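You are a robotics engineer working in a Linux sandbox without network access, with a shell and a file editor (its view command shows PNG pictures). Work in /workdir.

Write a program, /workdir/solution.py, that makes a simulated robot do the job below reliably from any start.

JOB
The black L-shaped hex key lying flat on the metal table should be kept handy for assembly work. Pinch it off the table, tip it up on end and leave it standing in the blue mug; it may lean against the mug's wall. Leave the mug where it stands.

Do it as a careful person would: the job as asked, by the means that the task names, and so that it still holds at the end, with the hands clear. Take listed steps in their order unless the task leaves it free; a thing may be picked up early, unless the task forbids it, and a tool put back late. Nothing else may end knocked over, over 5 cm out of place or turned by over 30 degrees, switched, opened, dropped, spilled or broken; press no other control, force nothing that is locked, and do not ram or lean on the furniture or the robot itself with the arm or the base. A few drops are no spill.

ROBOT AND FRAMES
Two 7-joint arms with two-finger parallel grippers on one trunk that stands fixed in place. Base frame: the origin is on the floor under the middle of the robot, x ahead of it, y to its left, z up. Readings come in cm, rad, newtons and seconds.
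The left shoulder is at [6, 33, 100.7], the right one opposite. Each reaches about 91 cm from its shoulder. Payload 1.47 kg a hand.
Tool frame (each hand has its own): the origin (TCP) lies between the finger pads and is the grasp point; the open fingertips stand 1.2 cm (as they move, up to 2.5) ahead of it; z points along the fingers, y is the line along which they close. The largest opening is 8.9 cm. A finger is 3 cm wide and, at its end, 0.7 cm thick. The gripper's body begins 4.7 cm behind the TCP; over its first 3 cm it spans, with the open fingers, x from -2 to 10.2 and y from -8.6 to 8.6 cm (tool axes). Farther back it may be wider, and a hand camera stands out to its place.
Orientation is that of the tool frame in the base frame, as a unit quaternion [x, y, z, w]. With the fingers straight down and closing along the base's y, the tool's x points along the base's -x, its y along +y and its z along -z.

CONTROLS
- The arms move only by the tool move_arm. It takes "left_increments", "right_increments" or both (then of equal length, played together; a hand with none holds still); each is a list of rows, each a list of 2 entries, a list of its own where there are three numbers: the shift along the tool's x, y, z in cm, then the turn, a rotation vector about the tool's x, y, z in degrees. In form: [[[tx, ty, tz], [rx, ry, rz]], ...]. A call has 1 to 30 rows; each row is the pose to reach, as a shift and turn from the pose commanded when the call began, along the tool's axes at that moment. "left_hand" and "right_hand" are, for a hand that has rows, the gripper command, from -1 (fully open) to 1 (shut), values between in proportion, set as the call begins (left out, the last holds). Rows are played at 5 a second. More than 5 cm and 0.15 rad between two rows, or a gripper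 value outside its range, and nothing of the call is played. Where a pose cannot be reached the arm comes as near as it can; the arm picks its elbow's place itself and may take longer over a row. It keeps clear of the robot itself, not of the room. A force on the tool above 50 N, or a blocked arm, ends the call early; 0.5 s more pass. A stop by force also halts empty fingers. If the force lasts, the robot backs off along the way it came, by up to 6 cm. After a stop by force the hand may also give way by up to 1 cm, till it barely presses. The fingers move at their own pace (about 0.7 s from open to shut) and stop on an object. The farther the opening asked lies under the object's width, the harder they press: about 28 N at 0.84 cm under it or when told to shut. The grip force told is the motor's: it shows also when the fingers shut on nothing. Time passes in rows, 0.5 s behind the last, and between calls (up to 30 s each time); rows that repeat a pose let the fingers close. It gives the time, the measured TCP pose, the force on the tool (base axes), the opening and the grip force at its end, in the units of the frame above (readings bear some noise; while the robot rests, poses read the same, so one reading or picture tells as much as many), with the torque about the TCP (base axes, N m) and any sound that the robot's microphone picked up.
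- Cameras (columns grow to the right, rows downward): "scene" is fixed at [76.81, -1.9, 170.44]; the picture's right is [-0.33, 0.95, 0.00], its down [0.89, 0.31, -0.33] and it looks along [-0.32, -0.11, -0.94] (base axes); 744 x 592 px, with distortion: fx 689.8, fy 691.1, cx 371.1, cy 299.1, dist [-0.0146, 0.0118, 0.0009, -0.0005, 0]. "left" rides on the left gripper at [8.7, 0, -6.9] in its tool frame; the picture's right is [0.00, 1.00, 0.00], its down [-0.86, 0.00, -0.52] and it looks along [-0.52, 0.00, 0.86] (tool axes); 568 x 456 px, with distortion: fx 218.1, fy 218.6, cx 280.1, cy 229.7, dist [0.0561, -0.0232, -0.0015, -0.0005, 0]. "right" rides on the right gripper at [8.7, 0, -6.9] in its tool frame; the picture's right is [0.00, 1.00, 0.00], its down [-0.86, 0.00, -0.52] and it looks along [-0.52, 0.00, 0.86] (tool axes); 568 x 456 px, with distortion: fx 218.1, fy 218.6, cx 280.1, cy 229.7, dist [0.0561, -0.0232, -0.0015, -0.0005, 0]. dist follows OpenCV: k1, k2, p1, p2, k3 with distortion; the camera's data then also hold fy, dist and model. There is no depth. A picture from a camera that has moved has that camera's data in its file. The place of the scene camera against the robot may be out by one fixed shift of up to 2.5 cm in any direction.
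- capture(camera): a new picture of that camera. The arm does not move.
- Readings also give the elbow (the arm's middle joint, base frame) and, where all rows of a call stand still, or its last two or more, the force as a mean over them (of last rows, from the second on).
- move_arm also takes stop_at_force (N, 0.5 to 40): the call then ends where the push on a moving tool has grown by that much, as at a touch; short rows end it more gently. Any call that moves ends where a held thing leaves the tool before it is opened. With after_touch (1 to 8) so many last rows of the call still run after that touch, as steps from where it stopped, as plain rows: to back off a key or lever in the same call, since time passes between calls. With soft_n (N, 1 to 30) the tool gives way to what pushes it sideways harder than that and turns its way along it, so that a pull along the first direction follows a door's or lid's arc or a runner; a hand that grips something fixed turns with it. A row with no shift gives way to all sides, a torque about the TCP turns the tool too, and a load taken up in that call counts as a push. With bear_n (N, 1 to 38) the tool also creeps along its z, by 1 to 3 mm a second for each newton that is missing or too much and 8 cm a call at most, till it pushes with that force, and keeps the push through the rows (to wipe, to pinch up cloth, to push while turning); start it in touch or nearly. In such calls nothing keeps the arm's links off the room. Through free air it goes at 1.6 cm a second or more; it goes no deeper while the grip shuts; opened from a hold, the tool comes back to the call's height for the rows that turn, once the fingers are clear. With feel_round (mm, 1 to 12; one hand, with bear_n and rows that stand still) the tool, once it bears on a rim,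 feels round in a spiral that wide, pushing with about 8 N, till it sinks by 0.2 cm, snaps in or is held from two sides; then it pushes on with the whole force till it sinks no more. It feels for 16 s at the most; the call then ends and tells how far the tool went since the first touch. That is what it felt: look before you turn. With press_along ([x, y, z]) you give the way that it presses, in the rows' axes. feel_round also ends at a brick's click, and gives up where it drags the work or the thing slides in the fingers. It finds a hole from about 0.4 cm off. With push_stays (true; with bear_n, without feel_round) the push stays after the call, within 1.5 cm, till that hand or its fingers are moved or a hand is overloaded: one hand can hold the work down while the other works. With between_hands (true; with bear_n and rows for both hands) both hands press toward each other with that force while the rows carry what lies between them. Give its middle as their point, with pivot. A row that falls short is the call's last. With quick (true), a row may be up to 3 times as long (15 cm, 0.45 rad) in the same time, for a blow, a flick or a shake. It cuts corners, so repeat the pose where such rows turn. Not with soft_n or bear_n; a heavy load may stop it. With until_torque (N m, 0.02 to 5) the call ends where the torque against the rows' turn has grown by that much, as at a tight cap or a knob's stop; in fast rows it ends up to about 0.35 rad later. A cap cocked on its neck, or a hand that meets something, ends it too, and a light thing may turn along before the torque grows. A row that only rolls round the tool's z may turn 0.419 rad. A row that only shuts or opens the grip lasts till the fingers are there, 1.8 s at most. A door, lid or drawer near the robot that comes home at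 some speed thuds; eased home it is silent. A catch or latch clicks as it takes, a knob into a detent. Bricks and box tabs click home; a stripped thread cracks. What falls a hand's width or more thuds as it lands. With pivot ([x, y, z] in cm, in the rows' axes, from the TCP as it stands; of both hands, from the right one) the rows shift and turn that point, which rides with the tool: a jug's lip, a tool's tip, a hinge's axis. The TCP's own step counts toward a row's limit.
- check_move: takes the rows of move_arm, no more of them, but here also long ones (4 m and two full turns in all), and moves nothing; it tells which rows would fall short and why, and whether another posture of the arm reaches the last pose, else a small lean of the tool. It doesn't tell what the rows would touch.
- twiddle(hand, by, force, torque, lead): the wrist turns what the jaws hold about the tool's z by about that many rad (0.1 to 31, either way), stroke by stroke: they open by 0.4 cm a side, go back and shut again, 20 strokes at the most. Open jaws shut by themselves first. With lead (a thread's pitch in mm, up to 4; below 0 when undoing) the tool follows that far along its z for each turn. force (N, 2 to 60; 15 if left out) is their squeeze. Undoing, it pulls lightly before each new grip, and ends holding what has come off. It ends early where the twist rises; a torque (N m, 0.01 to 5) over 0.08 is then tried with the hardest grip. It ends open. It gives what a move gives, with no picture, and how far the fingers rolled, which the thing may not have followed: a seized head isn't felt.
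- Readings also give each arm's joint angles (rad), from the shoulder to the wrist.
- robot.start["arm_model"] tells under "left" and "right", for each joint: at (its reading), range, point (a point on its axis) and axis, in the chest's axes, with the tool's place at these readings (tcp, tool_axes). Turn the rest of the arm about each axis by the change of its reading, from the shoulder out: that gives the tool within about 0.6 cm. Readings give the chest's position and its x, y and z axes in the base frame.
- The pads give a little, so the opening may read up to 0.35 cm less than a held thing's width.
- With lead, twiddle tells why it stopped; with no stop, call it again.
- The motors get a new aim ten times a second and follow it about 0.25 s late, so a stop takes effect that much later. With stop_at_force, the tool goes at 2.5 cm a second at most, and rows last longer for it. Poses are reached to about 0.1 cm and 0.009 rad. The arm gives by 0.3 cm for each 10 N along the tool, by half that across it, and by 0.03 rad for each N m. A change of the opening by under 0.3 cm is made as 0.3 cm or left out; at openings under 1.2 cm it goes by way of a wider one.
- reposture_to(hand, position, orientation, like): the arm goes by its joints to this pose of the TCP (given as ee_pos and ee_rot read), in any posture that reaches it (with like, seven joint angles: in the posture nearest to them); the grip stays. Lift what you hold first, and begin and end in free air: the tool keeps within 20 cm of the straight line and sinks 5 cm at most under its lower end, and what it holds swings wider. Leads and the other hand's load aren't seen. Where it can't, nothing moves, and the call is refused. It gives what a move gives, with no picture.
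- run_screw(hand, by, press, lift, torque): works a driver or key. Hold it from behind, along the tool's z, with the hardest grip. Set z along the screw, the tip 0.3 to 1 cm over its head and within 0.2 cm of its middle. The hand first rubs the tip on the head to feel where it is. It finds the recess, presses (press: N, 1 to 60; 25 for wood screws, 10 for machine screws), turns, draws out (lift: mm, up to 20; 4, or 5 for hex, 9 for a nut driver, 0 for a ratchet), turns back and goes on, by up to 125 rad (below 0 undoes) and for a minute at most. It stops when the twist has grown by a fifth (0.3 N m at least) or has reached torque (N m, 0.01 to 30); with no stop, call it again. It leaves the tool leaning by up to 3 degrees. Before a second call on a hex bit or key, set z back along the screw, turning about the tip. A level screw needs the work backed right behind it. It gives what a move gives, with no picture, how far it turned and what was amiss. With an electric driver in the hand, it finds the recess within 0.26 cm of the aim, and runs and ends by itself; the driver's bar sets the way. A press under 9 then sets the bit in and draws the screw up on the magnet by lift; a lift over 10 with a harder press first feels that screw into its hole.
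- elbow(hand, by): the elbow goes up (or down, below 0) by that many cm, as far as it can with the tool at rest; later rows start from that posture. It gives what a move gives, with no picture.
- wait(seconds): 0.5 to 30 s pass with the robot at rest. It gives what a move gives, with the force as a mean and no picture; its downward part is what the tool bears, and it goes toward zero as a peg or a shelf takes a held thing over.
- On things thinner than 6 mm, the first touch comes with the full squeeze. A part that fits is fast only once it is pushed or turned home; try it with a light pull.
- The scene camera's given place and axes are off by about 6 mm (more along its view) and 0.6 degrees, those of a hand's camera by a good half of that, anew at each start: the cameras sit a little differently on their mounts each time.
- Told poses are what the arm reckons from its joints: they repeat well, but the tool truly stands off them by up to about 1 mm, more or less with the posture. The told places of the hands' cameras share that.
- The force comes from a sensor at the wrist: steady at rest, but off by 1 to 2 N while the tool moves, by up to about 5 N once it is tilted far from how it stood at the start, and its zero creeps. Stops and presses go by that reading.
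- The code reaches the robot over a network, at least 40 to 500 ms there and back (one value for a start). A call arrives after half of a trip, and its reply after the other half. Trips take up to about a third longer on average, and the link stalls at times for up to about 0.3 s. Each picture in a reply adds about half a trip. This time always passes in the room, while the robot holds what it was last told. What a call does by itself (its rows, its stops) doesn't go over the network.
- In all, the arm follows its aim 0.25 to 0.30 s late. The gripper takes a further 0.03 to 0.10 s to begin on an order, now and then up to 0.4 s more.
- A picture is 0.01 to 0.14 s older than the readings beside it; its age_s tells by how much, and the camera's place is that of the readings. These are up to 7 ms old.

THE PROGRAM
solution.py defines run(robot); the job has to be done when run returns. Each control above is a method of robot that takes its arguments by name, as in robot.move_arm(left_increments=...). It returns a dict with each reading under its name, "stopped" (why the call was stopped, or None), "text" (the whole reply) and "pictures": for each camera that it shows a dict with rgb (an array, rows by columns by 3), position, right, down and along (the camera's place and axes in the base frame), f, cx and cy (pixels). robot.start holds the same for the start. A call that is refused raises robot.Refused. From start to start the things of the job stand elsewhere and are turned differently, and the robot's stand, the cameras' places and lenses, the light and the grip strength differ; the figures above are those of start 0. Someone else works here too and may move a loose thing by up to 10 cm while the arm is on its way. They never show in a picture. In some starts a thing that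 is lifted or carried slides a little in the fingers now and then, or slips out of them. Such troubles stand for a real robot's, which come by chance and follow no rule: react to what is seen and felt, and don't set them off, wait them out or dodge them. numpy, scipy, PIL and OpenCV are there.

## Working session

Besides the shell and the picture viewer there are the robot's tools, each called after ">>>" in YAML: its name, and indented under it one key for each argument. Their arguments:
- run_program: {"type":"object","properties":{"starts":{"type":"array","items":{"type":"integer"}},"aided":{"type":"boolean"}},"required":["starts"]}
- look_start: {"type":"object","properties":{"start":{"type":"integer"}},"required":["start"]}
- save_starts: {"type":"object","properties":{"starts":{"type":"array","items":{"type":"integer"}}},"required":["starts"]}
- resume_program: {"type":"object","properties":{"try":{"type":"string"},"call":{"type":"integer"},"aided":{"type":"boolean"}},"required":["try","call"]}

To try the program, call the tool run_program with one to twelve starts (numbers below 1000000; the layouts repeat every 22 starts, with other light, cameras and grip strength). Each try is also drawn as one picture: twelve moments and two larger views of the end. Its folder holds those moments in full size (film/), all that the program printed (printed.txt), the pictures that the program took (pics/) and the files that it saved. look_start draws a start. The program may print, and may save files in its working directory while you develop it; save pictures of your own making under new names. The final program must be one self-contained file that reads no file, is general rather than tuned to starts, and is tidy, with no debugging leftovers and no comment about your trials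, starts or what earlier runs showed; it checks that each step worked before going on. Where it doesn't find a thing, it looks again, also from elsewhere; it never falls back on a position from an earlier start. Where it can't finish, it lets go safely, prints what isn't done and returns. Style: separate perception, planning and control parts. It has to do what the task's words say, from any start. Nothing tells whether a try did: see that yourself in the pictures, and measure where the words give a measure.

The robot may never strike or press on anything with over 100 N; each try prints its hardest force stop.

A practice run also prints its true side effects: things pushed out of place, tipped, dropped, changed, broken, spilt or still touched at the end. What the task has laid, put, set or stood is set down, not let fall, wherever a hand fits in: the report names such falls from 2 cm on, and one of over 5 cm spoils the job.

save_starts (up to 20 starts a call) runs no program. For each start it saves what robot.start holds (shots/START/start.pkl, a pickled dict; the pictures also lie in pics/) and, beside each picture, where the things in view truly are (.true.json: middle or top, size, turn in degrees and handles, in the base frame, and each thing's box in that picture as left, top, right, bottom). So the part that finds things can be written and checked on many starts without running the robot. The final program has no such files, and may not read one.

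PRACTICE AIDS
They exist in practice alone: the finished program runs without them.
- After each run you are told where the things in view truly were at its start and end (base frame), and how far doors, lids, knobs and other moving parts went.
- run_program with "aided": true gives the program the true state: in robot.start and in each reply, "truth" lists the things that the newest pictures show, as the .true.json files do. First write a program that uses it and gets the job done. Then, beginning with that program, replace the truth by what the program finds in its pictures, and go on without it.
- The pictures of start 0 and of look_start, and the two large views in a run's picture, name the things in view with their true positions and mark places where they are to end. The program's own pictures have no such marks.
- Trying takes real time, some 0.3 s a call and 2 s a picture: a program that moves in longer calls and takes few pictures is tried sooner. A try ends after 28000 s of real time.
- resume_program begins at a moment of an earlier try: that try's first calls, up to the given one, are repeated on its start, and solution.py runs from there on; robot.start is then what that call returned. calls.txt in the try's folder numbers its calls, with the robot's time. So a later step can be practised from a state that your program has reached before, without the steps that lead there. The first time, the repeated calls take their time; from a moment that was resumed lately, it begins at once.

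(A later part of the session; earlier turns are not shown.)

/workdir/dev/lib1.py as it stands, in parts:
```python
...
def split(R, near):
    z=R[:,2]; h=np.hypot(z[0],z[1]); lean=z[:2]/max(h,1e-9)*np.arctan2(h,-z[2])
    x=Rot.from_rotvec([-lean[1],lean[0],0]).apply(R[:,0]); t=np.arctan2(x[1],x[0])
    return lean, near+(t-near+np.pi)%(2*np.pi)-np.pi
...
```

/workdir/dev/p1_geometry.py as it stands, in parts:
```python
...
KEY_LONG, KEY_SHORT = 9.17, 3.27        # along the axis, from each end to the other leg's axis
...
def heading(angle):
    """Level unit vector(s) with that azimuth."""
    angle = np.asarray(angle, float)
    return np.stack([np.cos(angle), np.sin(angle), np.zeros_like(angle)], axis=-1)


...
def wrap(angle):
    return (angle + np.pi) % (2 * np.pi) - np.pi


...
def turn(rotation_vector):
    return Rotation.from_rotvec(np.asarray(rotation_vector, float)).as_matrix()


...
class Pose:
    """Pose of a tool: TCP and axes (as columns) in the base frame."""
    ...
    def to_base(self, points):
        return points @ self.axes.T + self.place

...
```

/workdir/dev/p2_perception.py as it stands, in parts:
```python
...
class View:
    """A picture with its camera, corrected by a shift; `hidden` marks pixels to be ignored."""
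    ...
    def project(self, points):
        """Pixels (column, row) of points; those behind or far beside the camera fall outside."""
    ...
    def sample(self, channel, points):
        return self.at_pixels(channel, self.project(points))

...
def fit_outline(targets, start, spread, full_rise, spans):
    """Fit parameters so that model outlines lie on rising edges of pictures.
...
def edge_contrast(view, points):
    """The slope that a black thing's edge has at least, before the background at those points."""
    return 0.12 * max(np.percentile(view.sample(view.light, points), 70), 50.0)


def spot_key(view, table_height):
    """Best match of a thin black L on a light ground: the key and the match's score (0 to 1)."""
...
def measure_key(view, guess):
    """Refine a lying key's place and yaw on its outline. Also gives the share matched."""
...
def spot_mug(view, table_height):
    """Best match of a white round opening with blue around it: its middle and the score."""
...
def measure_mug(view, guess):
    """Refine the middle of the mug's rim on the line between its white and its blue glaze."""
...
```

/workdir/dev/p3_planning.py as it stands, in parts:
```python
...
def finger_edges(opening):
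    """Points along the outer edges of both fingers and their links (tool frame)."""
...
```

```bash
cd /workdir; cat dev/p2b_table.py dev/p3_planning.py
```

```text
# ---- the table -----------------------------------------------------------------------

class Tabletop:
    """What one picture tells about the table: where it is bare and where things stand."""

    def __init__(self, view, key, rim):
        self.grid = grid = Grid(0.35)
        cells = grid.points(key.middle[2] - KEY_RADIUS)
        pixels, shown = view.project(cells), view.shows(cells)
        bare = self._bare(view, pixels, shown, key)

        # The mug is accounted for by itself, so what it hides is neither bare nor cluttered.
        ring = rim + (MUG_HANDLE + 1.0) * heading(np.linspace(0, 2 * np.pi, 16))
        hull = cv2.convexHull(view.project(np.vstack([ring, ring - MUG_HEIGHT * UP])).astype(np.int32))
        mug = view.at_pixels(cv2.fillConvexPoly(np.zeros_like(view.light), hull, 1.0), pixels) > 0

        # The table begins at a straight edge that faces the robot, and ends where that edge ends.
        rows = bare.any(axis=0) & (abs(grid.y - key.middle[1]) < abs(rim[1] - key.middle[1]) + 10.0)
        front = np.percentile(grid.x[bare.argmax(axis=0)[rows]], 60) if rows.any() else np.inf
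        front = min(front, key.middle[0], rim[0])
        behind, well_behind = (grid.x > front)[:, None], (grid.x > front + 3.0)[:, None]
        along_edge = ((bare | mug) & behind & ~well_behind).any(axis=0) | (abs(grid.y - key.middle[1]) < 5.0)
        stretches, _ = ndimage.label(along_edge)
        stretch = stretches == stretches[abs(grid.y - key.middle[1]).argmin()]

        self._room = ndimage.distance_transform_edt(bare & behind & stretch) * grid.cell
        self._to_things = ndimage.distance_transform_edt(bare | mug | ~well_behind | ~shown) * grid.cell
        self._to_unseen = ndimage.distance_transform_edt(shown | ~well_behind) * grid.cell
        self.shift = np.zeros(3)        # from the picture's places to the true ones

    def _bare(self, view, pixels, shown, key):
        """Cells of even colour that hang together with the table around the key."""
        grid = self.grid
        colours = np.stack([view.at_pixels(cv2.GaussianBlur(view.rgb[..., i], (0, 0), 1.0), pixels)
                            for i in range(3)], axis=-1)
        even = cv2.morphologyEx(colours, cv2.MORPH_CLOSE, grid.disk(1.8))       # wipes out slots and key
        black = (colours.max(axis=-1) < 0.5 * even.max(axis=-1)) & (length(grid.points(key.middle[2]) - key.middle) > 7)
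        level = np.log(cv2.GaussianBlur(even, (0, 0), 0.7) + 10.0)
        around = np.array([key.point(u, v) for u in range(10) for v in (-1.5, 1.5)])
        against = level - np.median(grid.look_up(level, around), axis=0)
        steep = cv2.morphologyEx(level.mean(axis=-1), cv2.MORPH_GRADIENT, grid.disk(1.2))
        plain = (shown & ~black & (steep < 0.16)
                 & (np.ptp(against, axis=-1) < 0.1) & (against.mean(axis=-1) > -0.55))
        labels, _ = ndimage.label(cv2.morphologyEx(plain.astype(np.uint8), cv2.MORPH_OPEN, grid.disk(2.5)))
        seeds = grid.look_up(labels, around)
        bare = np.isin(labels, seeds[seeds > 0]).astype(np.uint8)
        return cv2.morphologyEx(bare, cv2.MORPH_CLOSE, grid.disk(2.5)) > 0

    def room(self, points):
        """How far the bare table reaches around each point."""
        return self.grid.look_up(self._room, points - self.shift)

    def distance_to_clutter(self, points):
        """Level distance to the nearest thing; what the picture leaves out counts as a bit farther."""
        points = points - self.shift
        return np.minimum(self.grid.look_up(self._to_things, points), self.grid.look_up(self._to_unseen, points) + 3.0)

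    def avoid(self, point):
        """Take note that the table is not bare at this point."""
        self._room = np.minimum(self._room, length((self.grid.points(0.0) + self.shift - point)[..., :2]))


# ======================================================================================
# Planning
# ======================================================================================

@dataclass
class World:
    """What is known at the moment."""
    shoulders: dict
    table_height: float = TABLE_HEIGHT
    table: Tabletop = None
    key: FlatKey = None
    rim: np.ndarray = None      # middle of the mug's rim


# Balls (x, y, z, radius; tool frame) that enclose the hand, its camera and the wrist.
HAND_BALLS = np.array([
    [0, 0, 1.0, 2.3], [0, 0, -1.5, 2.9], [0, 4.2, -4.3, 2.2], [0, -4.2, -4.3, 2.2],
    [0, 2, -7.5, 3.6], [0, -2, -7.5, 3.6], [0, 0, -12, 5.3], [-4.4, 0, -11.3, 3.0],
    [9, 0, -8.4, 3.2], [0, 0, -17.5, 5.5], [0, 0, -24.7, 6.0]])
FOREARM_RADIUS = 6.0

RELEASE_OPENING = 1.7


def finger_edges(opening):
    """Points along the outer edges of both fingers and their links (tool frame)."""
    lines = [((-1.6, 0.7, 2.55), (1.6, 0.7, 2.55))]
    for x in (-1, 1):
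        lines += [((1.6 * x, 0.7, 2.55), (1.6 * x, 0.7, -2.3)), ((0.75 * x, 1.5, 1.2), (0.75 * x, 1.5, -2.0)),
                  ((1.3 * x, 2.0, -2.0), (1.3 * x, 5.0, -3.7)), ((2.0 * x, 0.0, -4.7), (2.0 * x, 4.0, -4.7))]
    finger = np.vstack([np.linspace(a, b, 12) for a, b in lines]) + [0.0, opening / 2, 0.0]
    return np.vstack([finger, finger * [1, -1, 1]])


def leaning_axes(camera_side, pitch):
    """Tool axes with the camera toward an azimuth and the fingers pitched that way from straight down."""
    level = heading(camera_side)
    x, z = np.cos(pitch) * level + np.sin(pitch) * UP, np.sin(pitch) * level - np.cos(pitch) * UP
    return np.stack([x, np.cross(z, x), z], axis=-1)


def lean_and_twist(axes):
    """Split tool axes into a swing from straight down (a level vector) and the camera's azimuth before it."""
    z = axes[:, 2]
    lean = unit(z * [1, 1, 0]) * np.arctan2(np.hypot(z[0], z[1]), -z[2])
    return lean, azimuth(turn(np.cross(UP, lean)) @ axes[:, 0])


def swung_axes(lean, twist):
    return turn(np.cross(lean, UP)) @ leaning_axes(twist, 0.0)


def wrist_place(shoulder, pose):
    """Where the forearm ends when the arm is least stretched, for a pose or an array of poses."""
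    z = pose.axes[..., 2]
    on_axis = pose.place - WRIST_BACK * z
    to_shoulder = shoulder - on_axis
    return on_axis + WRIST_OFFSET * unit(to_shoulder - (to_shoulder * z).sum(axis=-1, keepdims=True) * z)


def slack(shoulder, pose):
    """How much of the arm's length is left over."""
    return ARM_LENGTH - length(wrist_place(shoulder, pose) - shoulder)


def within_reach(shoulder, pose, spare=1.5):
    """The pose, drawn toward the shoulder on the level if the arm would be too stretched."""
    for _ in range(60):
        if slack(shoulder, pose) >= spare:
            break
        pose = pose.shifted(0.25 * unit((shoulder - pose.place) * [1, 1, 0]))
    return pose


def clearances(world, side, pose, balls=HAND_BALLS):
    """Least gaps from hand and forearm to the mug, the other things and the table."""
    wrist = wrist_place(world.shoulders[side], pose)
    forearm = np.stack([wrist, wrist + 9.0 * unit(world.shoulders[side] - wrist)], axis=-2)
    hand = pose.place[..., None, :] + np.einsum("...ij,nj->...ni", pose.axes, balls[:, :3])
    middles, radii = np.concatenate([hand, forearm], axis=-2), np.append(balls[:, 3], [FOREARM_RADIUS] * 2)
    height = middles[..., 2] - world.table_height

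    def gap(level_distance, top):
        return (np.hypot(np.maximum(level_distance, 0), np.maximum(height - top, 0)) - radii).min(axis=-1)

    if world.table is None:
        return (gap(0.0, CLUTTER_HEIGHT),) * 3
    from_axis = length((middles - world.rim)[..., :2])
    to_mug = np.minimum(gap(from_axis - MUG_OUTER, MUG_HEIGHT), gap(from_axis - MUG_HANDLE, MUG_HEIGHT - 1.0) + 1.0)
    return to_mug, gap(world.table.distance_to_clutter(middles), CLUTTER_HEIGHT), gap(0.0, 0.0)


def shortfall(value, wanted, least=-np.inf):
    """Cost of a value below what is wanted: 1 at zero, and infinite below the least that will do."""
    return np.where(value < least, np.inf, (np.maximum(wanted - value, 0.0) / wanted) ** 2)


# ---- pinching the key off the table ----------------------------------------------------

@dataclass(frozen=True)
class Pinch:
    """A way to hold a lying key: the hand leans along one leg and has it in the pads' lower corners."""
    side: str
    along: float        # where those corners touch the table, in the key's frame
    across: float
    facing: float       # of the camera's side, from the long arm toward the short leg
    pitch: float

    @property
    def at_tip(self):
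        return self.along < KEY_LONG / 3

    def pose(self, key):
        axes = leaning_axes(key.yaw + key.hand * self.facing, self.pitch)
        return Pose(key.point(self.along, self.across) - KEY_RADIUS * UP - axes @ PAD_CORNER, axes)

    def key_in_hand(self, hand):
        """The key's frame in the tool frame while it is held like this."""
        key = FlatKey(np.zeros(3), 0.0, hand)
        tool, lying = self.pose(key), key.pose()
        return Pose(tool.to_tool(lying.place), tool.axes.T @ lying.axes)

    def cost(self, world, key):
        shoulder, pose = world.shoulders[self.side], self.pose(key)
        to_mug, to_clutter, _ = clearances(world, self.side, pose)
        wrist_turn = abs(wrap(key.yaw + key.hand * self.facing - azimuth(pose.place - shoulder)))
        return (8 * shortfall(slack(shoulder, pose), 5.0, 1.0) + 8 * shortfall(to_mug, 4.0, 0.3)
                + 4 * shortfall(to_clutter, 3.0) + shortfall(np.pi - wrist_turn, 1.2, 0.3)
                + ((self.pitch - np.radians(33)) / np.radians(25)) ** 2 + (0.7 if self.across else 0.0))


TIP_PINCHES = [Pinch(side, along, 0.0, 0.0, pitch) for side in SIDES for along in (1.1, 1.6, 2.1)
               for pitch in np.radians([25, 30, 35, 40, 45])]
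CARRYING_PINCHES = (
    [Pinch(side, along, 0.0, facing, pitch) for side in SIDES for along, facing in ((5.3, 0.0), (6.3, np.pi))
     for pitch in np.radians([15, 25, 35, 45])]
    + [Pinch(side, KEY_LONG, 2.1, facing, pitch) for side in SIDES for facing in (np.pi / 2, -np.pi / 2)
       for pitch in np.radians([30, 40, 50])])


# ---- standing it in the mug ------------------------------------------------------------

@dataclass(frozen=True)
class Insertion:
    gate: Pose          # of the tool with the key's foot just above the rim
    seated: Pose        # with the foot on the mug's floor
    cost: float


def stance(held, top, foot):
    """Tool pose that stands the held key on the floor, leaning away from the hand.

    It is given about the middle of the rim, with x pointing from the hand to the far wall. `top` and
    `foot` tell how far beyond the mug's axis the two ends of the long arm are. Also returns the gaps
    that the fingers and the key's foot leave to the mug.
    """
    long_arm = held.axes[:, 0]
    toe_side = np.sign(held.axes[1, 1])
    beside = unit(np.array([0.0, 1.0, 0.0]) - long_arm * long_arm[1])
    in_tool = np.column_stack([long_arm, beside, np.cross(long_arm, beside)])

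    heel = np.array([foot, -1.1 * toe_side, 0.0])
    tip = np.array([top, -0.25 * toe_side, np.sqrt(KEY_LONG ** 2 - (top - foot) ** 2)])
    down = unit(heel - tip)
    beside = unit(np.array([0.0, 1.0, 0.0]) - down * down[1])
    axes = np.column_stack([down, beside, np.cross(down, beside)]) @ in_tool.T
    pose = Pose(heel - axes @ held.to_base(np.array([KEY_LONG, 0.0, 0.0])), axes)
    key = pose.to_base(held.to_base(KEY_AXIS))
    pose = pose.shifted((MUG_FLOOR - MUG_HEIGHT + KEY_RADIUS - key[:, 2].min()) * UP)

    fingers = pose.to_base(finger_edges(RELEASE_OPENING))
    inward, above = MUG_INNER - length(fingers[:, :2]), fingers[:, 2]
    finger_gap = np.where((inward > 0) & (above > 0), np.hypot(inward, above), np.maximum(inward, above)).min()
    return pose, finger_gap, MUG_INNER - KEY_RADIUS - length(key[-12:, :2]).max()


def plan_insertion(world, side, held):
    """The best way for this arm to stand the key, held so, in the mug; None if there is none."""
    shoulder, best = world.shoulders[side], None
    swings = np.radians([sign * angle for angle in (12, 20, 30, 45, 60, 80) for sign in (1, -1)])
    frames = Rotation.from_euler("z", azimuth(world.rim - shoulder) + swings).as_matrix()
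    heel = held.to_base(np.array([KEY_LONG, 0.0, 0.0]))
    for top in (1.8, 2.2, 2.6):
        for foot in (-0.6, 0.0, 0.6, 1.2):
            local, finger_gap, foot_gap = stance(held, top, foot)
            seated = Pose(world.rim + frames @ local.place, frames @ local.axes)
            cost = (6 * shortfall(finger_gap, 0.8, -0.1) + 6 * shortfall(foot_gap, 1.0, 0.3)
                    + ((top - foot - 2.0) / 2.0) ** 2 + ((abs(swings) - 0.6) / 1.0) ** 2
                    + 8 * shortfall(slack(shoulder, seated), 4.0, 0.5)
                    + 2 * shortfall(clearances(world, side, seated, HAND_BALLS[2:])[1], 3.0))
            for uprighting in np.radians([0, 8, 16]):       # brings the wrist nearer at the gate
                axes = turn([0.0, -uprighting, 0.0]) @ local.axes
                place = local.to_base(heel) - axes @ heel + (MUG_HEIGHT - MUG_FLOOR + 1.6) * UP
                gate = Pose(world.rim + frames @ place, frames @ axes)
                total = cost + 8 * shortfall(slack(shoulder, gate), 3.0, 0.5) + 2 * uprighting
                i = total.argmin()
                if total[i] < (best.cost if best else np.inf):
                    best = Insertion(Pose(gate.place[i], gate.axes[i]), Pose(seated.place[i], seated.axes[i]), total[i])
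    return best


# ---- the order of steps ----------------------------------------------------------------

class Planner:
    """Chooses the pinch, and where to lay the key down first if that leads to a better one."""
    LAYING_DOWN = 5.0       # cost of each time

    def __init__(self, world, shunned=()):
        self.world, self.hand = world, world.key.hand
        self.carrying = [pinch for pinch in CARRYING_PINCHES if pinch not in shunned]
        self.finishing = {}
        for pinch in TIP_PINCHES:
            insertion = pinch not in shunned and plan_insertion(world, pinch.side, pinch.key_in_hand(self.hand))
            if insertion:
                self.finishing[pinch] = insertion.cost + 1.5 * (2.1 - pinch.along) ** 2

        # Candidate spots, and what it costs from each to get the job done.
        places = Grid(2.5).points(world.table_height + KEY_RADIUS).reshape(-1, 3)
        places = places[world.table.room(places) > 3.0]
        yaws = np.radians(np.arange(-180, 180, 15))
        self.spots = FlatKey(np.repeat(places, len(yaws), axis=0), np.tile(yaws, len(places)), self.hand)
        ends = [self.spots.point(*end) for end in ((0.0, 0.0), (KEY_LONG, 0.0), (KEY_LONG, KEY_SHORT))]
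        self.spot_cost = (
            10 * shortfall(np.min([world.table.room(end) for end in ends], axis=0), 8.0, 2.5)
            + 10 * shortfall(np.min([length((end - world.rim)[:, :2]) for end in ends], axis=0), 18.0, 10.0))
        self.holding = {pinch: pinch.cost(world, self.spots) for pinch in self.carrying}
        direct = np.full(len(self.spot_cost), np.inf)
        for pinch, cost in self.finishing.items():
            direct = np.minimum(direct, cost + pinch.cost(world, self.spots))
        self.to_go = direct
        for cost in self.holding.values():
            onward = np.min(cost + self.spot_cost + direct, initial=np.inf)
            self.to_go = np.minimum(self.to_go, cost + self.LAYING_DOWN + onward)

    def best_spot(self, pinch, start):
        """Where to lay down a key that is held so, and the cost from there on; no spot if none will do."""
        holding = self.holding[pinch] if pinch in self.holding else pinch.cost(self.world, self.spots)
        cost = holding + self.spot_cost + self.to_go + 0.02 * length(self.spots.middle - start)
        if not np.isfinite(cost).any():
            return None, np.inf
        i = cost.argmin()
        return FlatKey(self.spots.middle[i], self.spots.yaw[i], self.hand), cost[i]

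    def best_pinch(self, favourite=None):
        """The pinch to take next (None if there is none); it stays with a favourite that is about as good."""
        key = self.world.key
        onward = {pinch: self.LAYING_DOWN + self.best_spot(pinch, key.middle)[1] for pinch in self.carrying}
        costs = {pinch: cost + pinch.cost(self.world, key) - (1.5 if pinch == favourite else 0.0)
                 for pinch, cost in {**onward, **self.finishing}.items()}
        pinch = min(costs, key=costs.get, default=None)
        return pinch if pinch and np.isfinite(costs[pinch]) else None


# ---- paths -----------------------------------------------------------------------------

def eased(count):
    """Shares of the way after each of so many rows, starting and ending gently."""
    share = np.arange(1, count + 1) / count
    return share - 0.6 * np.sin(2 * np.pi * share) / (2 * np.pi)


def straight_path(start, goal, step):
    """Poses from start to goal along a line, about `step` apart."""
    shift, rotation = goal.place - start.place, Rotation.from_matrix(goal.axes @ start.axes.T).as_rotvec()
    count = int(max(length(shift) / step, length(rotation) / min(0.08, 0.04 * step))) + 1
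    return [Pose(start.place + share * shift, turn(share * rotation) @ start.axes)
            for share in np.arange(1, count + 1) / count]


def sweeping_path(shoulder, start, goal):
    """Poses from start to goal that turn the wrist the way which keeps its last joint in range."""
    ends = []
    for pose in (start, goal):
        lean, twist = lean_and_twist(pose.axes)
        outward = azimuth(pose.place - shoulder)
        ends.append(np.concatenate([pose.place, lean, [outward + wrap(twist - outward)]]))
    change = ends[1] - ends[0]
    count = int(max(length(change[:3]) / 2.4, (length(change[3:6]) + abs(change[6])) / 0.085)) + 1
    spare = min(1.5, slack(shoulder, start), slack(shoulder, goal)) - 0.01
    rows = ends[0] + eased(count)[:, None] * change
    return [within_reach(shoulder, Pose(row[:3], swung_axes(row[3:6], row[6])), spare) for row in rows]


def route(world, side, start, goal, held=None):
    """Poses from start to goal, by way of the lowest level that passes over the things between."""
    shoulder, balls = world.shoulders[side], HAND_BALLS
    if held is not None:
        balls = np.vstack([balls, np.insert(held.to_base(KEY_AXIS[::4]), 3, 0.8, axis=1)])

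    low = min(start.place[2], goal.place[2])
    for level in low + np.arange(0.0, 25.0, 3.0):
        over_start, over_goal = (
            pose if pose.place[2] >= level else within_reach(shoulder, pose.shifted((level - pose.place[2]) * UP))
            for pose in (start, goal))
        middle = sweeping_path(shoulder, over_start, over_goal)
        poses = Pose(np.array([pose.place for pose in middle]), np.array([pose.axes for pose in middle]))
        if np.min(clearances(world, side, poses, balls)) > 2.0:
            break
    rise = [] if over_start is start else straight_path(start, over_start, 2.0)
    sink = [] if over_goal is goal else straight_path(over_goal, goal, 1.5)
    return rise + middle + sink
```

```bash
cd /workdir; cat dev/p4_control.py dev/e3.py; cat /tmp/c1.py; cat /tmp/t3.py; cat /tmp/t1.py
```

```text
# ======================================================================================
# Control
# ======================================================================================

class Setback(Exception):
    """A step did not work; the job goes on from a fresh look at the table."""


class Arm:
    """Moves one arm and its fingers and keeps its latest readings."""
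    ROWS_PER_CALL = 24

    def __init__(self, robot, side):
        self.robot, self.side, self.readings = robot, side, robot.start
        model = robot.start["arm_model"][side]
        chest = np.array(robot.start["chest axes"], float).T
        self.shoulder = np.array(robot.start["chest position"], float) + chest @ model["point"][0]
        self._first_sense = np.sign(model["axis"][0][2])
        self._last_sense = -np.sign(np.dot(model["axis"][6], model["tool_axes"][2]))
        self.commanded = self.pose

    @property
    def pose(self):
        return Pose(np.array(self.readings[self.side + "_ee_pos"], float),
                    Rotation.from_quat(self.readings[self.side + "_ee_rot"]).as_matrix())

    @property
    def opening(self):
        return self.readings[self.side + "_grip_width"]

    @property
    def holds_key(self):
        return 0.35 < self.opening < 1.0

    def is_at(self, pose, distance=0.6, angle=0.03):
        now = self.pose
        return (length(now.place - pose.place) < distance
                and Rotation.from_matrix(now.axes.T @ pose.axes).magnitude() < angle)

    def _rows(self, poses):
        start = self.commanded
        return {self.side + "_increments": [
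            [start.to_tool(pose.place).tolist(),
             Rotation.from_matrix(start.axes.T @ pose.axes).as_rotvec(degrees=True).tolist()] for pose in poses]}

    def _play(self, poses, **options):
        """One call of the robot. Returns whether it ran to its last row."""
        self.readings = self.robot.move_arm(**self._rows(poses), **options)
        arrived = not self.readings["stopped"] and self.is_at(poses[-1], 1.0, 0.05)
        self.commanded = poses[-1] if arrived and self.is_at(poses[-1], 0.4, 0.015) else self.pose
        return arrived

    def can_follow(self, poses):
        """Asks the robot whether it can follow a path from the posture that it is in."""
        picked = np.unique(np.linspace(0, len(poses) - 1, 30).round().astype(int))
        return "every row is in reach" in self.robot.check_move(**self._rows([poses[i] for i in picked]))["text"]

    def follow(self, poses, holding=False):
        """Follow a path through free air; with `holding`, make sure that the key stays in the fingers."""
        for part in np.array_split(np.arange(len(poses)), -(-len(poses) // self.ROWS_PER_CALL)):
            arrived = self._play([poses[i] for i in part])
            if holding and not self.holds_key:
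                raise Setback("the key has left the fingers")
            if not arrived:
                raise Setback(f"the {self.side} arm did not get through: {self.readings['stopped']}")

    def move_straight(self, goal, step=1.5, holding=False):
        self.follow(straight_path(self.commanded, goal, step), holding)

    def feel_toward(self, goal, force, step):
        """Go straight toward a pose until the tool meets that force. Returns whether it did."""
        poses = straight_path(self.commanded, goal, step)
        for first in range(0, len(poses), self.ROWS_PER_CALL):
            if not self._play(poses[first:first + self.ROWS_PER_CALL], stop_at_force=force):
                if not self.readings["stopped"]:
                    raise Setback(f"the {self.side} arm fell short")
                return True
        return False

    def set_opening(self, opening):
        self._play([self.commanded] * 4, **{self.side + "_hand": 1.0 - 2.0 * opening / FULL_OPENING})

    def take_posture(self, pose):
        """Go to a pose by the joints, in an elbow-up posture with room in every joint. Returns whether it did."""
        outward = azimuth(pose.place - self.shoulder)
        twist = wrap(lean_and_twist(pose.axes)[1] - outward)
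        like = [self._first_sense * outward, 0.4, 0.0, 1.5, 0.0, 0.9, self._last_sense * twist]
        try:
            self.readings = self.robot.reposture_to(
                hand=self.side, position=pose.place.tolist(),
                orientation=Rotation.from_matrix(pose.axes).as_quat().tolist(), like=[float(angle) for angle in like])
        except self.robot.Refused:
            return False
        self.commanded = self.pose
        return self.is_at(pose, 1.5, 0.1)


import pickle
def rest_pose(arm):
    out=np.radians(35)*np.sign(arm.shoulder[1])
    return Pose(arm.shoulder+40*heading(out)+15*UP, leaning_axes(out-np.sign(out)*0.9,0.0))
def run(robot):
    arms={s:Arm(robot,s) for s in SIDES}
    w=World({s:a.shoulder for s,a in arms.items()})
    v=View(robot.start['pictures']['scene']); w.key=find_key(v,85); w.rim=find_mug(v,85); w.table=Tabletop(v,w.key,w.rim)
    for s in SIDES:
        print(s,arms[s].take_posture(rest_pose(arms[s])),arms[s].readings['stopped'],arms[s].readings[s+'_joint angles'],arms[s].readings['time'])
    D=[]
    for s in SIDES:
        a=arms[s]; out=azimuth(w.key.middle-a.shoulder)
        for k,(tw,h,lean) in enumerate([(0,13,35),(1.6,15,25),(-1.6,15,25),(0,12,35)]):
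            ax=swung_axes(np.radians(lean)*heading(out),out+tw)
            g=within_reach(a.shoulder,Pose(w.key.middle+h*UP-ax[:,2]*3-heading(out)*5,ax))
            path=route(w,s,a.commanded,g); ok=a.can_follow(path)
            a.follow(path)
            for op in ([8.9] if k<3 else [8.9,4.5,2.4,0.7]):
                if k==3: a.set_opening(op)
                r=robot.capture(camera=s)
                D.append(dict(side=s,pic=r['pictures'][s],pose=(a.pose.place,a.pose.axes),w=a.opening,truth=robot.start['truth']))
            print(s,ok,a.readings[s+'_joint angles'])
        a.follow(route(w,s,a.commanded,rest_pose(a)))
    pickle.dump(D,open('cal.pkl','wb'))
import pickle,glob
for f in 'p1_geometry p2_perception p2b_table p3_planning'.split(): exec(open(f'/workdir/dev/{f}.py').read())
np.set_printoptions(precision=2,suppress=True,linewidth=150)
OUT=[]
for d in sorted(glob.glob('/workdir/runs/005_start*')):
    D=pickle.load(open(d+'/cal.pkl','rb'))
    for side in SIDES:
        E=[e for e in D if e['side']==side]; k=E[0]['truth'][0]; y=np.radians(k['yaw'])
        mid=np.array(k['centre'])+(KEY_LONG/2-4.75)*heading(y)-1.47*heading(y+np.pi/2); mid[2]=85.3
        T=[]; init=[]
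        for e in E[:4]:
            v=View(e['pic']); R=e['pose'][1]
            def outline(val,v=v,R=R):
                key=FlatKey(np.array([val[6],val[7],85.3]),val[8],1)
                pose=key.pose().shifted((1-val[9])*KEY_LONG/2*heading(key.yaw))
                eye=v.place+R@val[:3]
                p,o,w=key_silhouette(pose,eye,val[9]); Q=turn(R@val[3:6])
                return (p-eye)@Q+v.place,o,w
            T.append((v,v.light,outline))
        val,m=fit_outline(T,[0,0,0,0,0,0,mid[0],mid[1],y,1],[.5,.5,.5,.006,.006,.006,.05,.05,.01,.02],15,(12,8,5,3,2))
        print(d[-8:],side,'off',val[:3],'rot deg',np.degrees(val[3:6]),'key',val[6:8]-mid[:2],'scale %.3f m %.2f'%(val[9],m),'told',Pose(*E[0]['pose']).to_tool(E[0]['pic']['position']))
        for e in E: e['cal']=val[:6]; OUT.append(e)
pickle.dump(OUT,open('/tmp/cal.pkl','wb'))
L=[]
for e in (OUT[3],OUT[5],OUT[6],OUT[10],OUT[12],OUT[13]):
    P=Pose(*e['pose']); v=View(e['pic'],P.axes@e['cal'][:3]); v.axes=turn(P.axes@e['cal'][3:])@v.axes
    c=v.project(P.to_base(np.array([1,e['w']/2+0.5,0.6]))).astype(int)
    x0,y0=c[0]-45,c[1]-45; S=5
    im=cv2.resize((255*(v.rgb[y0:y0+110,x0:x0+110,::-1]/255)**0.6).astype(np.uint8),None,fx=S,fy=S,interpolation=cv2.INTER_CUBIC)
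    tip=2.55 if e['w']<3 else 1.2; h=e['w']/2
    for pts,col in (([(-1.58,h,tip),(1.58,h,tip),(1.58,h+.7,tip),(1.58,h+.7,tip-4.85)],(0,0,255)),([(.75,h+.7,tip-1.3),(.75,h+1.5,tip-1.3),(.75,h+1.5,tip-4.5)],(0,255,0))):
        q=(v.project(P.to_base(np.array(pts)))-[x0,y0]+0.5)*S-0.5; cv2.polylines(im,[q.round().astype(np.int32)],False,col,1)
    L.append(im)
cv2.imwrite('/tmp/a.png',np.vstack([np.hstack(L[:3]),np.hstack(L[3:])]))
import pickle,json,time,sys
for f in 'p1_geometry p2_perception p2b_table p3_planning'.split(): exec(open(f'/workdir/dev/{f}.py').read())
np.set_printoptions(precision=1,suppress=True,linewidth=150)
SH={'left':np.array([6,33,100.7]),'right':np.array([6,-33,100.7])}
def ps(p): return '%s(%.1f,%.1f,f%.0f,p%.0f)'%(p.side[0],p.along,p.across,np.degrees(p.facing),np.degrees(p.pitch))
for i in range(int(sys.argv[1]),int(sys.argv[2])):
    s=pickle.load(open(f'/workdir/shots/{i}/start.pkl','rb'))
    t=json.load(open(f'/workdir/shots/{i}/pics/000_scene.true.json'))['things']
    m=[x for x in t if x['name']=='mug' and 'top' in x][0]
    v=View(s['pictures']['scene']); w=World(SH); w.key=find_key(v,85); w.rim=find_mug(v,85); w.table=Tabletop(v,w.key,w.rim)
    sh=np.array(m['top'])+[0,0,8.8]-w.rim; w.table.shift=sh; w.rim=w.rim+sh; w.key=replace(w.key,middle=w.key.middle+sh)
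    t0=time.time(); out=''
    for n in range(4):
        P=Planner(w); p=P.best_pinch()
        if p is None: out+=' NONE'; break
        po=p.pose(w.key); c=clearances(w,p.side,po)
        out+=' %s sl%.1f cl%.0f/%.0f'%(ps(p),slack(SH[p.side],po),c[0],c[1])
        if p.at_tip:
            I=plan_insertion(w,p.side,p.key_in_hand(1)); z=I.seated.axes[:,2]
            out+=' => c%.1f sl%.1f/%.1f th2 %.0f sw%.0f'%(I.cost,slack(SH[p.side],I.seated),slack(SH[p.side],I.gate),np.degrees(np.arccos(-z[2])),np.degrees(wrap(azimuth(z)-azimuth(w.rim-SH[p.side])))); break
        w.key,_=P.best_spot(p,w.key.middle); out+=' ->%s y%.0f sl%.1f rm%.0f|'%(w.key.middle[:2],np.degrees(w.key.yaw),slack(SH[p.side],p.pose(w.key)),w.table.room(w.key.middle))
    print(i,out,'t%.1f'%(time.time()-t0))
import pickle,json,time,sys
exec(open('/workdir/dev/p1_geometry.py').read()); exec(open('/workdir/dev/p2_perception.py').read())
np.set_printoptions(precision=2,suppress=True,linewidth=150)
for i in range(int(sys.argv[1]),int(sys.argv[2])):
    s=pickle.load(open(f'/workdir/shots/{i}/start.pkl','rb'))
    t=json.load(open(f'/workdir/shots/{i}/pics/000_scene.true.json'))['things']
    k=t[0]; m=[x for x in t if x['name']=='mug' and 'top' in x][0]
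    y=np.radians(k['yaw']); mid=np.array(k['centre'])+(KEY_LONG/2-4.75)*heading(y)-1.47*heading(y+np.pi/2)
    v=View(s['pictures']['scene']); t0=time.time()
    g,sc=spot_key(v,85); kk,ma=measure_key(v,g); t1=time.time()
    gm,sm=spot_mug(v,85); mm,mma=measure_mug(v,gm); t2=time.time()
    # next best with the true ones hidden
    hid=np.zeros(v.light.shape,np.uint8)
    for P,r in ((mid,5),(np.array(m['top'])+[0,0,8.8],6)):
        c=v.project(P); rr=length(v.project(P+[r,0,0])-c); cv2.circle(hid,(int(c[0]),int(c[1])),int(rr*1.3),1,-1)
    v2=View(s['pictures']['scene'],hidden=hid>0)
    print(i,'key',(kk.middle-mid)[:2],'%.1f'%np.degrees(wrap(kk.yaw-y)),kk.hand,'sc %.2f m %.2f next %.2f'%(sc,ma,spot_key(v2,85)[1]),'| mug',(mm-m['top'])[:2],'sc %.2f m %.2f next %.2f'%(sm,mma,spot_mug(v2,85)[1]),'t %.1f %.1f'%(t1-t0,t2-t1))
```

```bash
cd /workdir; python3 /tmp/c1.py
```

```text
5_start0 left off [ 0.37  0.13 -0.38] rot deg [-0.11 -0.03  0.04] key [-0.02 -0.05] scale 0.978 m 1.00 told [ 8.72  0.04 -6.83]
5_start0 right off [-0.81  0.37  0.66] rot deg [-0.04 -0.25 -0.11] key [-0.13  0.02] scale 0.970 m 1.00 told [ 8.58  0.05 -6.93]
5_start2 left off [-0.02 -0.44 -0.54] rot deg [ 0.14 -0.03  0.11] key [-0.01 -0.01] scale 0.993 m 1.00 told [ 8.61  0.03 -6.93]
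5_start2 right off [0.18 0.17 0.1 ] rot deg [-0.06 -0.01 -0.13] key [-0.03  0.07] scale 0.996 m 1.00 told [ 8.69 -0.07 -6.89]
_start21 left off [ 0.01 -0.08 -0.75] rot deg [-0.07 -0.03  0.1 ] key [-0.01 -0.09] scale 0.994 m 1.00 told [ 8.69  0.07 -6.86]
_start21 right off [-0.11 -0.41 -0.47] rot deg [ 0.04 -0.08  0.17] key [-0.08 -0.12] scale 0.975 m 1.00 told [ 8.56  0.03 -6.9 ]
_start22 left off [ 0.05 -0.03  0.08] rot deg [-0.08  0.04 -0.15] key [0.03 0.01] scale 0.989 m 0.99 told [ 8.52  0.03 -6.93]
_start22 right off [ 0.24  0.02 -0.34] rot deg [-0.08  0.01  0.06] key [ 0.06 -0.01] scale 1.003 m 1.00 told [ 8.69 -0.06 -6.89]
5_start6 left off [-0.19 -0.27 -0.87] rot deg [ 0.04 -0.19 -0.06] key [0.05 0.  ] scale 0.993 m 1.00 told [ 8.72 -0.09 -6.82]
5_start6 right off [-0.2  -0.23  0.01] rot deg [-0.04 -0.11  0.21] key [ 0.02 -0.06] scale 0.990 m 1.00 told [ 8.58  0.09 -6.88]
5_start7 left off [-0.3   0.11  0.55] rot deg [-0.19  0.15  0.04] key [-0.15  0.04] scale 0.999 m 1.00 told [ 8.61  0.04 -6.92]
5_start7 right off [-0.11 -0.22 -0.24] rot deg [-0.15  0.    0.16] key [-0.   -0.02] scale 0.988 m 1.00 told [ 8.69 -0.03 -6.89]
```

View /tmp/a.png

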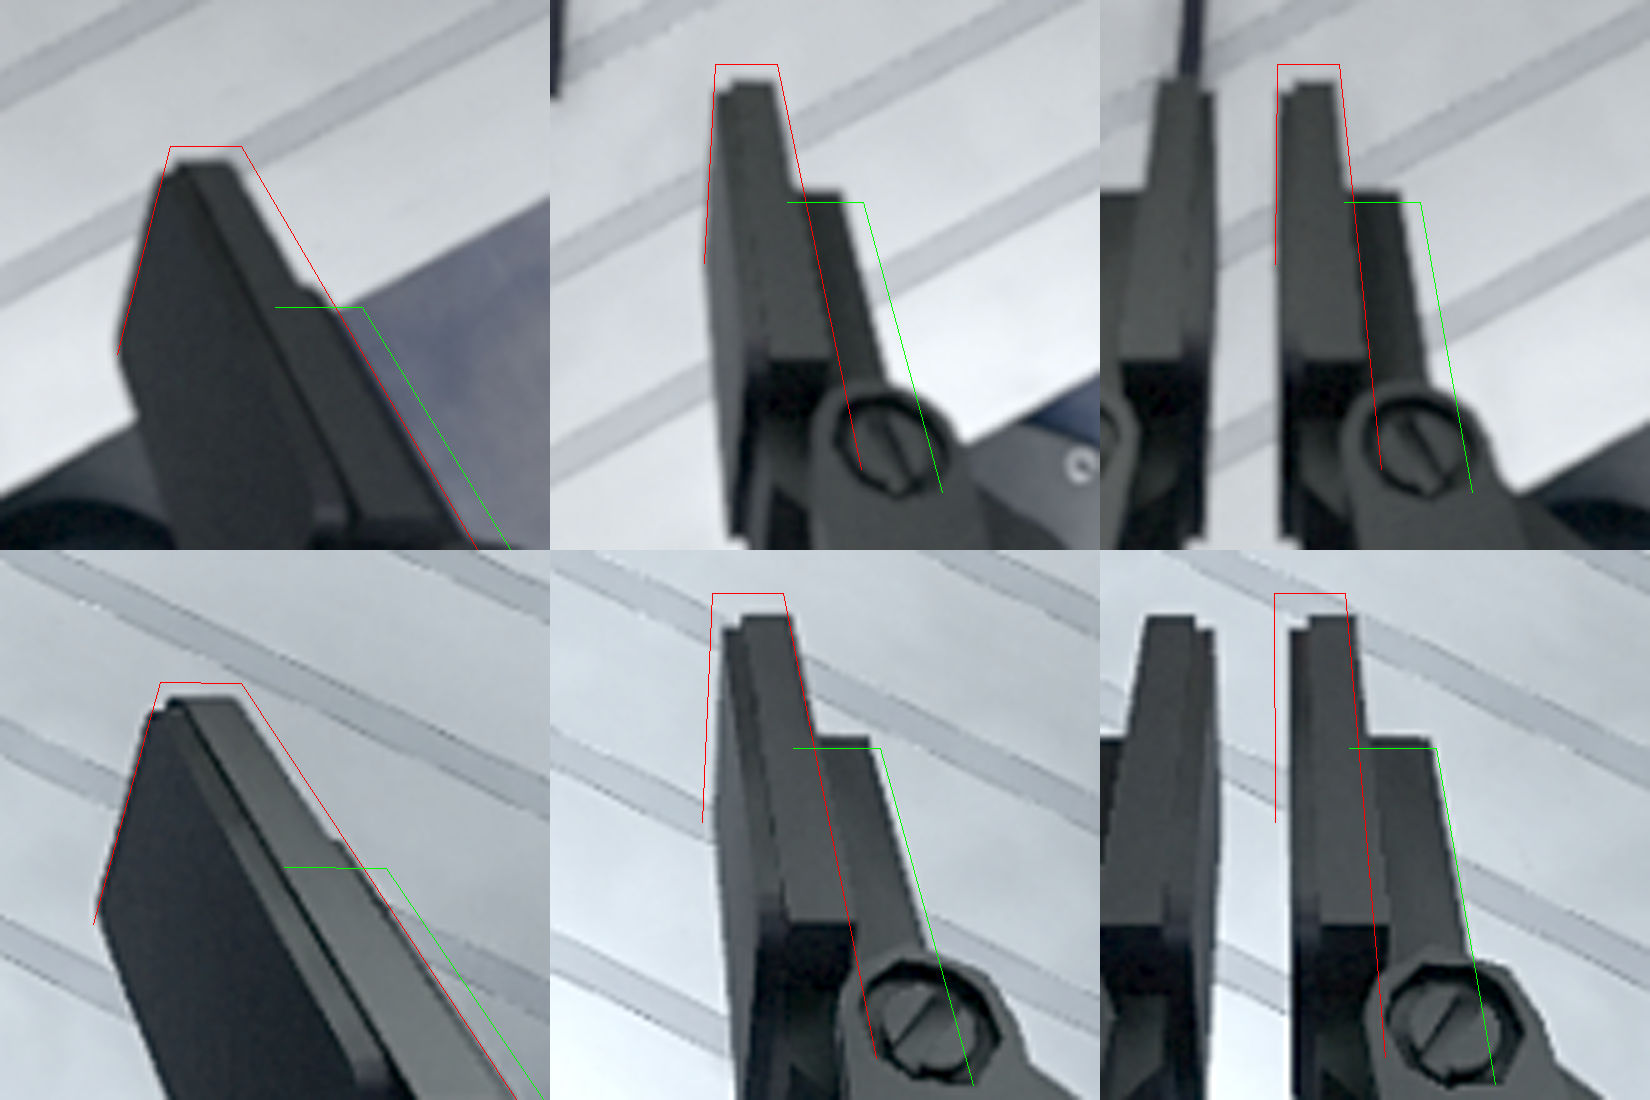

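```bash
cd /workdir; cat > /tmp/c2.py <<'EOF'
import pickle
for f in 'p1_geometry p2_perception'.split(): exec(open(f'/workdir/dev/{f}.py').read())
np.set_printoptions(precision=3,suppress=True,linewidth=150)
E=[e for e in pickle.load(open('/tmp/cal.pkl','rb')) if 2<e['w']<3]
print([e['w'] for e in E])
def finger(c,w):
    hx,zt,yo,rx,rz,ry,yi,zp=c
    L=[((hx,0.28,zt),(hx,0.5,zt),(0,0,1),4),((hx,yo,zt-0.15),(hx,yo,zt-1.1),(0,1,0),6),
       ((rx,0.9,rz),(rx,1.15,rz),(0,0,1),4),((rx,ry,rz-0.2),(rx,ry,rz-2.0),(0,1,0),8),
       ((1.3,yi,zp),(-1.3,yi,zp),(0,-1,0),8),((-1.5,yi,zp-0.3),(-1.5,yi,zp-2.8),(0,-1,0),6)]
    p=np.vstack([np.linspace(a,b,n) for a,b,o,n in L])+[0,w/2,0]; o=np.vstack([np.tile(o,(n,1)) for a,b,o,n in L])
    return np.vstack([p,p*[1,-1,1]]),np.vstack([o,o*[1,-1,1]])
T=[]
for i,e in enumerate(E):
    P=Pose(*e['pose']); v=View(e['pic'],P.axes@e['cal'][:3]); v.axes=turn(P.axes@e['cal'][3:])@v.axes
    def outline(val,i=i,P=P,w=e['w']):
        p,o=finger(val[:8],w); return P.to_base(p-val[8+3*i:11+3*i]),o@P.axes.T,np.ones(len(p))
    T.append((v,v.light,outline))
c0=[1.5,2.4,0.65,0.75,1.4,1.3,0.0,2.3]
val,m=fit_outline(T,c0+[0]*3*len(E),[0.02,.3,.3,.3,.3,.3,.3,.3]+[0.06]*3*len(E),15,(6,4,3,2,2))
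print(val[:8],m); print(val[8:].reshape(-1,3))
L=[]
for i in range(6):
    v,_,ol=T[i*2]; p=v.project(ol(val)[0]); c=p.mean(0).astype(int); x0,y0=c[0]-70,c[1]-50; S=4
    im=cv2.resize((255*(v.rgb[y0:y0+120,x0:x0+140,::-1]/255)**0.6).astype(np.uint8),None,fx=S,fy=S,interpolation=cv2.INTER_CUBIC)
    for q in (p-[x0,y0]+0.5)*S-0.5: cv2.circle(im,(int(round(q[0])),int(round(q[1]))),1,(0,0,255),-1)
    L.append(im)
cv2.imwrite('/tmp/a.png',np.vstack([np.hstack(L[:3]),np.hstack(L[3:])]))
EOF
python3 /tmp/c2.py
```

```text
[2.41, 2.35, 2.39, 2.39, 2.39, 2.39, 2.35, 2.39, 2.45, 2.35, 2.43, 2.35]
[1.501 2.298 0.697 0.773 1.313 1.372 0.028 2.432] 0.8327433891094255
[[ 0.033  0.029 -0.147]
 [ 0.061 -0.083 -0.119]
 [-0.016 -0.078  0.024]
 [-0.033  0.036  0.03 ]
 [-0.041 -0.044  0.039]
 [ 0.027  0.033 -0.037]
 [ 0.051 -0.004 -0.002]
 [-0.126  0.033  0.1  ]
 [ 0.009  0.067 -0.001]
 [ 0.041 -0.065 -0.001]
 [ 0.065 -0.053  0.149]
 [-0.081 -0.087 -0.031]]
```

View /tmp/a.png

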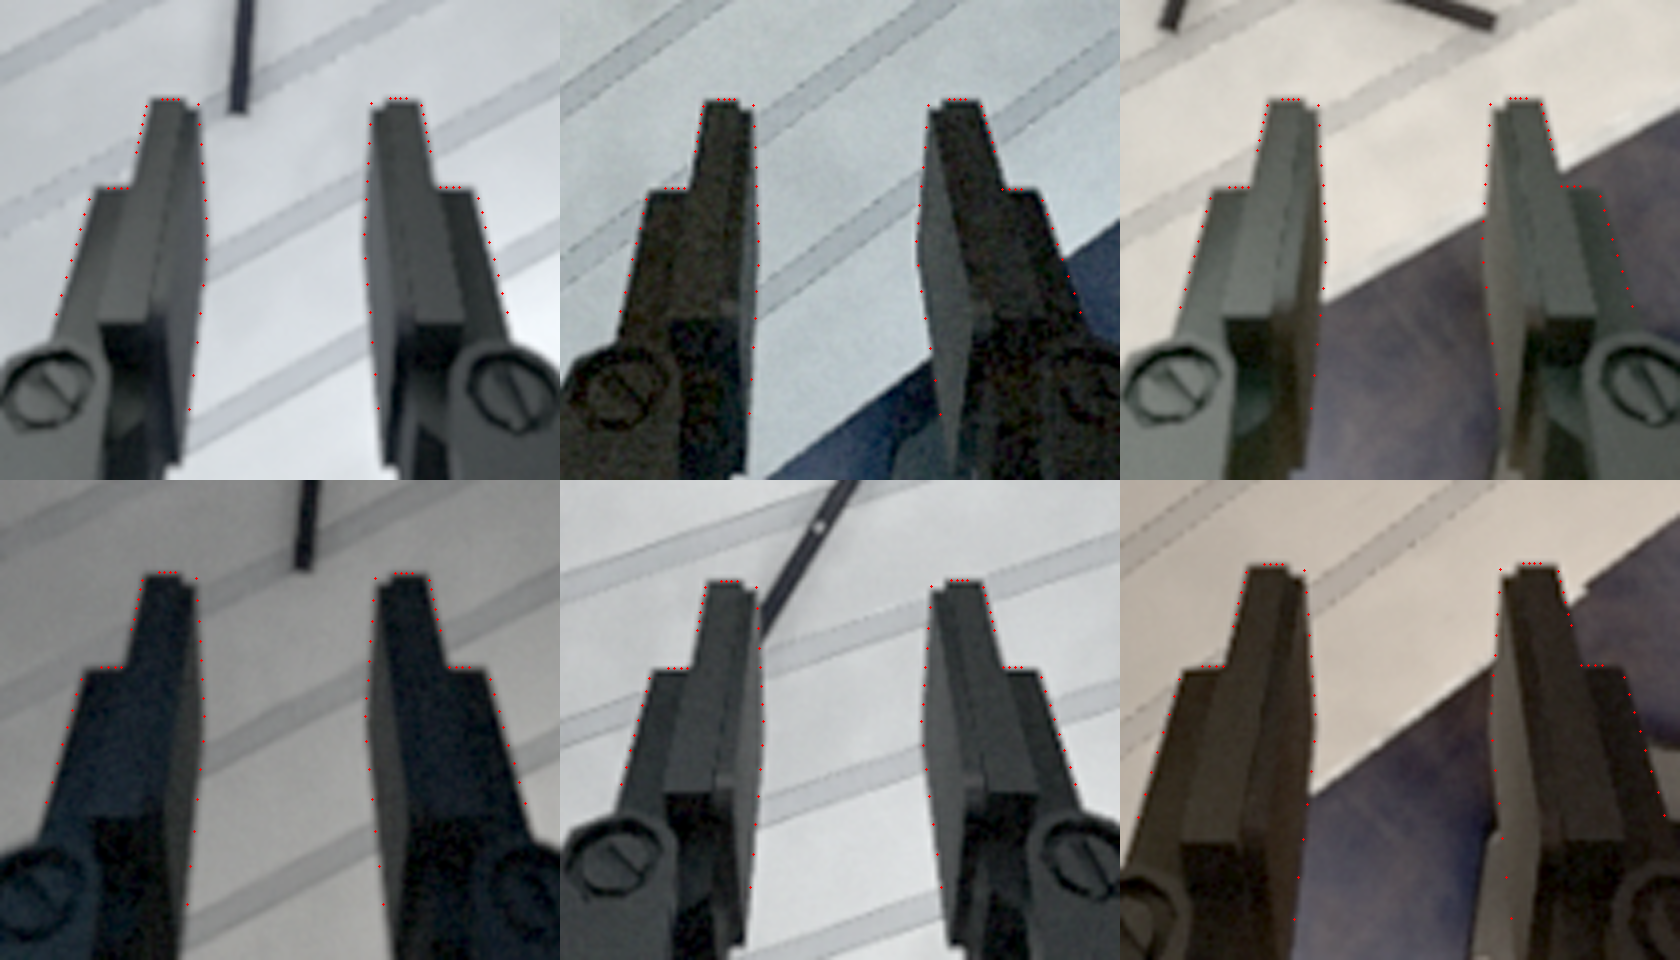

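```bash
cd /workdir; cat > dev/p2c_hand.py <<'EOF'
# ---- the hand's own camera -------------------------------------------------------------

def finger_silhouette():
    """Points and outward directions of the fingers' outline at the pinch opening (tool frame)."""
    lines = [((1.5, 0.28, 2.3), (1.5, 0.5, 2.3), (0, 0, 1), 4), ((1.5, 0.7, 2.15), (1.5, 0.7, 1.2), (0, 1, 0), 6),
             ((0.77, 0.9, 1.3), (0.77, 1.15, 1.3), (0, 0, 1), 4), ((0.77, 1.37, 1.1), (0.77, 1.37, -0.7), (0, 1, 0), 8),
             ((1.2, 0.03, 2.3), (-1.3, 0.03, 2.3), (0, -1, 0), 8), ((-1.5, 0.03, 2.0), (-1.5, 0.03, -0.4), (0, -1, 0), 6)]
    points = np.vstack([np.linspace(a, b, count) for a, b, _, count in lines]) + [0.0, PINCH_OPENING / 2, 0.0]
    outward = np.vstack([np.tile(direction, (count, 1)) for _, _, direction, count in lines])
    return np.vstack([points, points * [1, -1, 1]]), np.vstack([outward, outward * [1, -1, 1]])


def measure_camera_shift(picture, tool):
    """How far a hand's camera sits from its told place (tool frame), going by where its fingers appear.

    Gives None where the fingers do not stand out against the background.
    """
    view = View(picture)
    points, outward = finger_silhouette()
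    steps = np.arange(-1.5, 1.51, 0.1)
    shifts = np.stack(np.meshgrid(steps, steps, steps[::3]), axis=-1).reshape(-1, 3) @ tool.axes.T @ np.eye(3)
    outside, inside = (view.sample(np.log(view.light + 20.0), tool.to_base(points + reach * outward) - shifts[:, None])
                       for reach in (0.12, -0.12))
    guess = shifts[np.clip(outside - inside, -0.5, 0.5).mean(axis=1).argmax()] @ tool.axes

    def outline(shift):
        return tool.to_base(points - shift), outward @ tool.axes.T, np.ones(len(points))

    shift, matched = fit_outline([(view, view.light, outline)], guess, [0.6, 0.6, 0.6],
                                 edge_contrast(view, tool.to_base(points + 0.3 * outward - guess)), (4, 3, 2))
    return shift if matched > 0.6 else None


def hand_view(picture, tool, camera_shift, opening):
    """The view of a hand's camera with the hand itself masked out."""
    view = View(picture, tool.axes @ camera_shift)
    mask = np.zeros(view.light.shape, np.uint8)
    fingers = finger_edges(opening)
    for finger in np.split(fingers, 2):
        for part in (finger[finger[:, 2] > -2.4], finger[finger[:, 2] < -1.0]):
            cv2.fillConvexPoly(mask, cv2.convexHull(view.project(tool.to_base(part)).astype(np.int32)), 1)
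    mask[int(view.project(tool.to_base(np.array([0.0, 0.0, -3.0])))[1]):] = 1
    view.shown[cv2.dilate(mask, np.ones((3, 3), np.uint8)) > 0] = 0.0
    return view


EOF
cat > /tmp/c3.py <<'EOF'
import pickle,time
PINCH_OPENING=2.4
for f in 'p1_geometry p2_perception p2c_hand p3_planning'.split(): exec(open(f'/workdir/dev/{f}.py').read())
np.set_printoptions(precision=2,suppress=True,linewidth=150)
A=pickle.load(open('/tmp/cal.pkl','rb')); L=[]
for j in range(12):
    E=A[7*j:7*j+7]; e=E[5]; t0=time.time()
    sh=measure_camera_shift(e['pic'],Pose(*e['pose']))
    print(j,sh,'vs bundle',e['cal'][:3],'t %.2f'%(time.time()-t0))
    if sh is None: sh=np.zeros(3)
    k=e['truth'][0]; y=np.radians(k['yaw']); m=[x for x in e['truth'] if x['name']=='mug' and 'top' in x][0]
    mid=np.array(k['centre'])+(KEY_LONG/2-4.75)*heading(y)-1.47*heading(y+np.pi/2)
    for n in (0,1,2,5):
        e=E[n]; v=hand_view(e['pic'],Pose(*e['pose']),sh,e['w']); t0=time.time()
        g,sc=spot_key(v,85); kk,ma=measure_key(v,g); gm,sm=spot_mug(v,85)
        mm,mma=measure_mug(v,gm) if gm is not None else (np.zeros(3),0)
        print('   ',n,'key',(kk.middle-mid)[:2],'%.1f'%np.degrees(wrap(kk.yaw-y)),'sc %.2f m %.2f'%(sc,ma),'| mug',(mm-m['top'])[:2],'sc %.2f m %.2f'%(sm,mma),'px',v.project(np.array(m['top'])+[0,0,8.8]).round(),'t %.1f'%(time.time()-t0))
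        if j in(0,4,7) and n in (1,5): L.append((v.rgb[...,::-1]*(0.55+0.45*v.shown[...,None])+(1-v.shown[...,None])*[0,0,60]).astype(np.uint8))
cv2.imwrite('/tmp/a.png',np.vstack([np.hstack(L[0::2]),np.hstack(L[1::2])]))
EOF
python3 /tmp/c3.py
```

```text
Traceback (most recent call last):
  File "/tmp/c3.py", line 3, in <module>
    for f in 'p1_geometry p2_perception p2c_hand p3_planning'.split(): exec(open(f'/workdir/dev/{f}.py').read())
                                                                       ~~~~^^^^^^^^^^^^^^^^^^^^^^^^^^^^^^^^^^^^^
  File "<string>", line 6, in <module>
  File "<string>", line 10, in World
NameError: name 'Tabletop' is not defined
```

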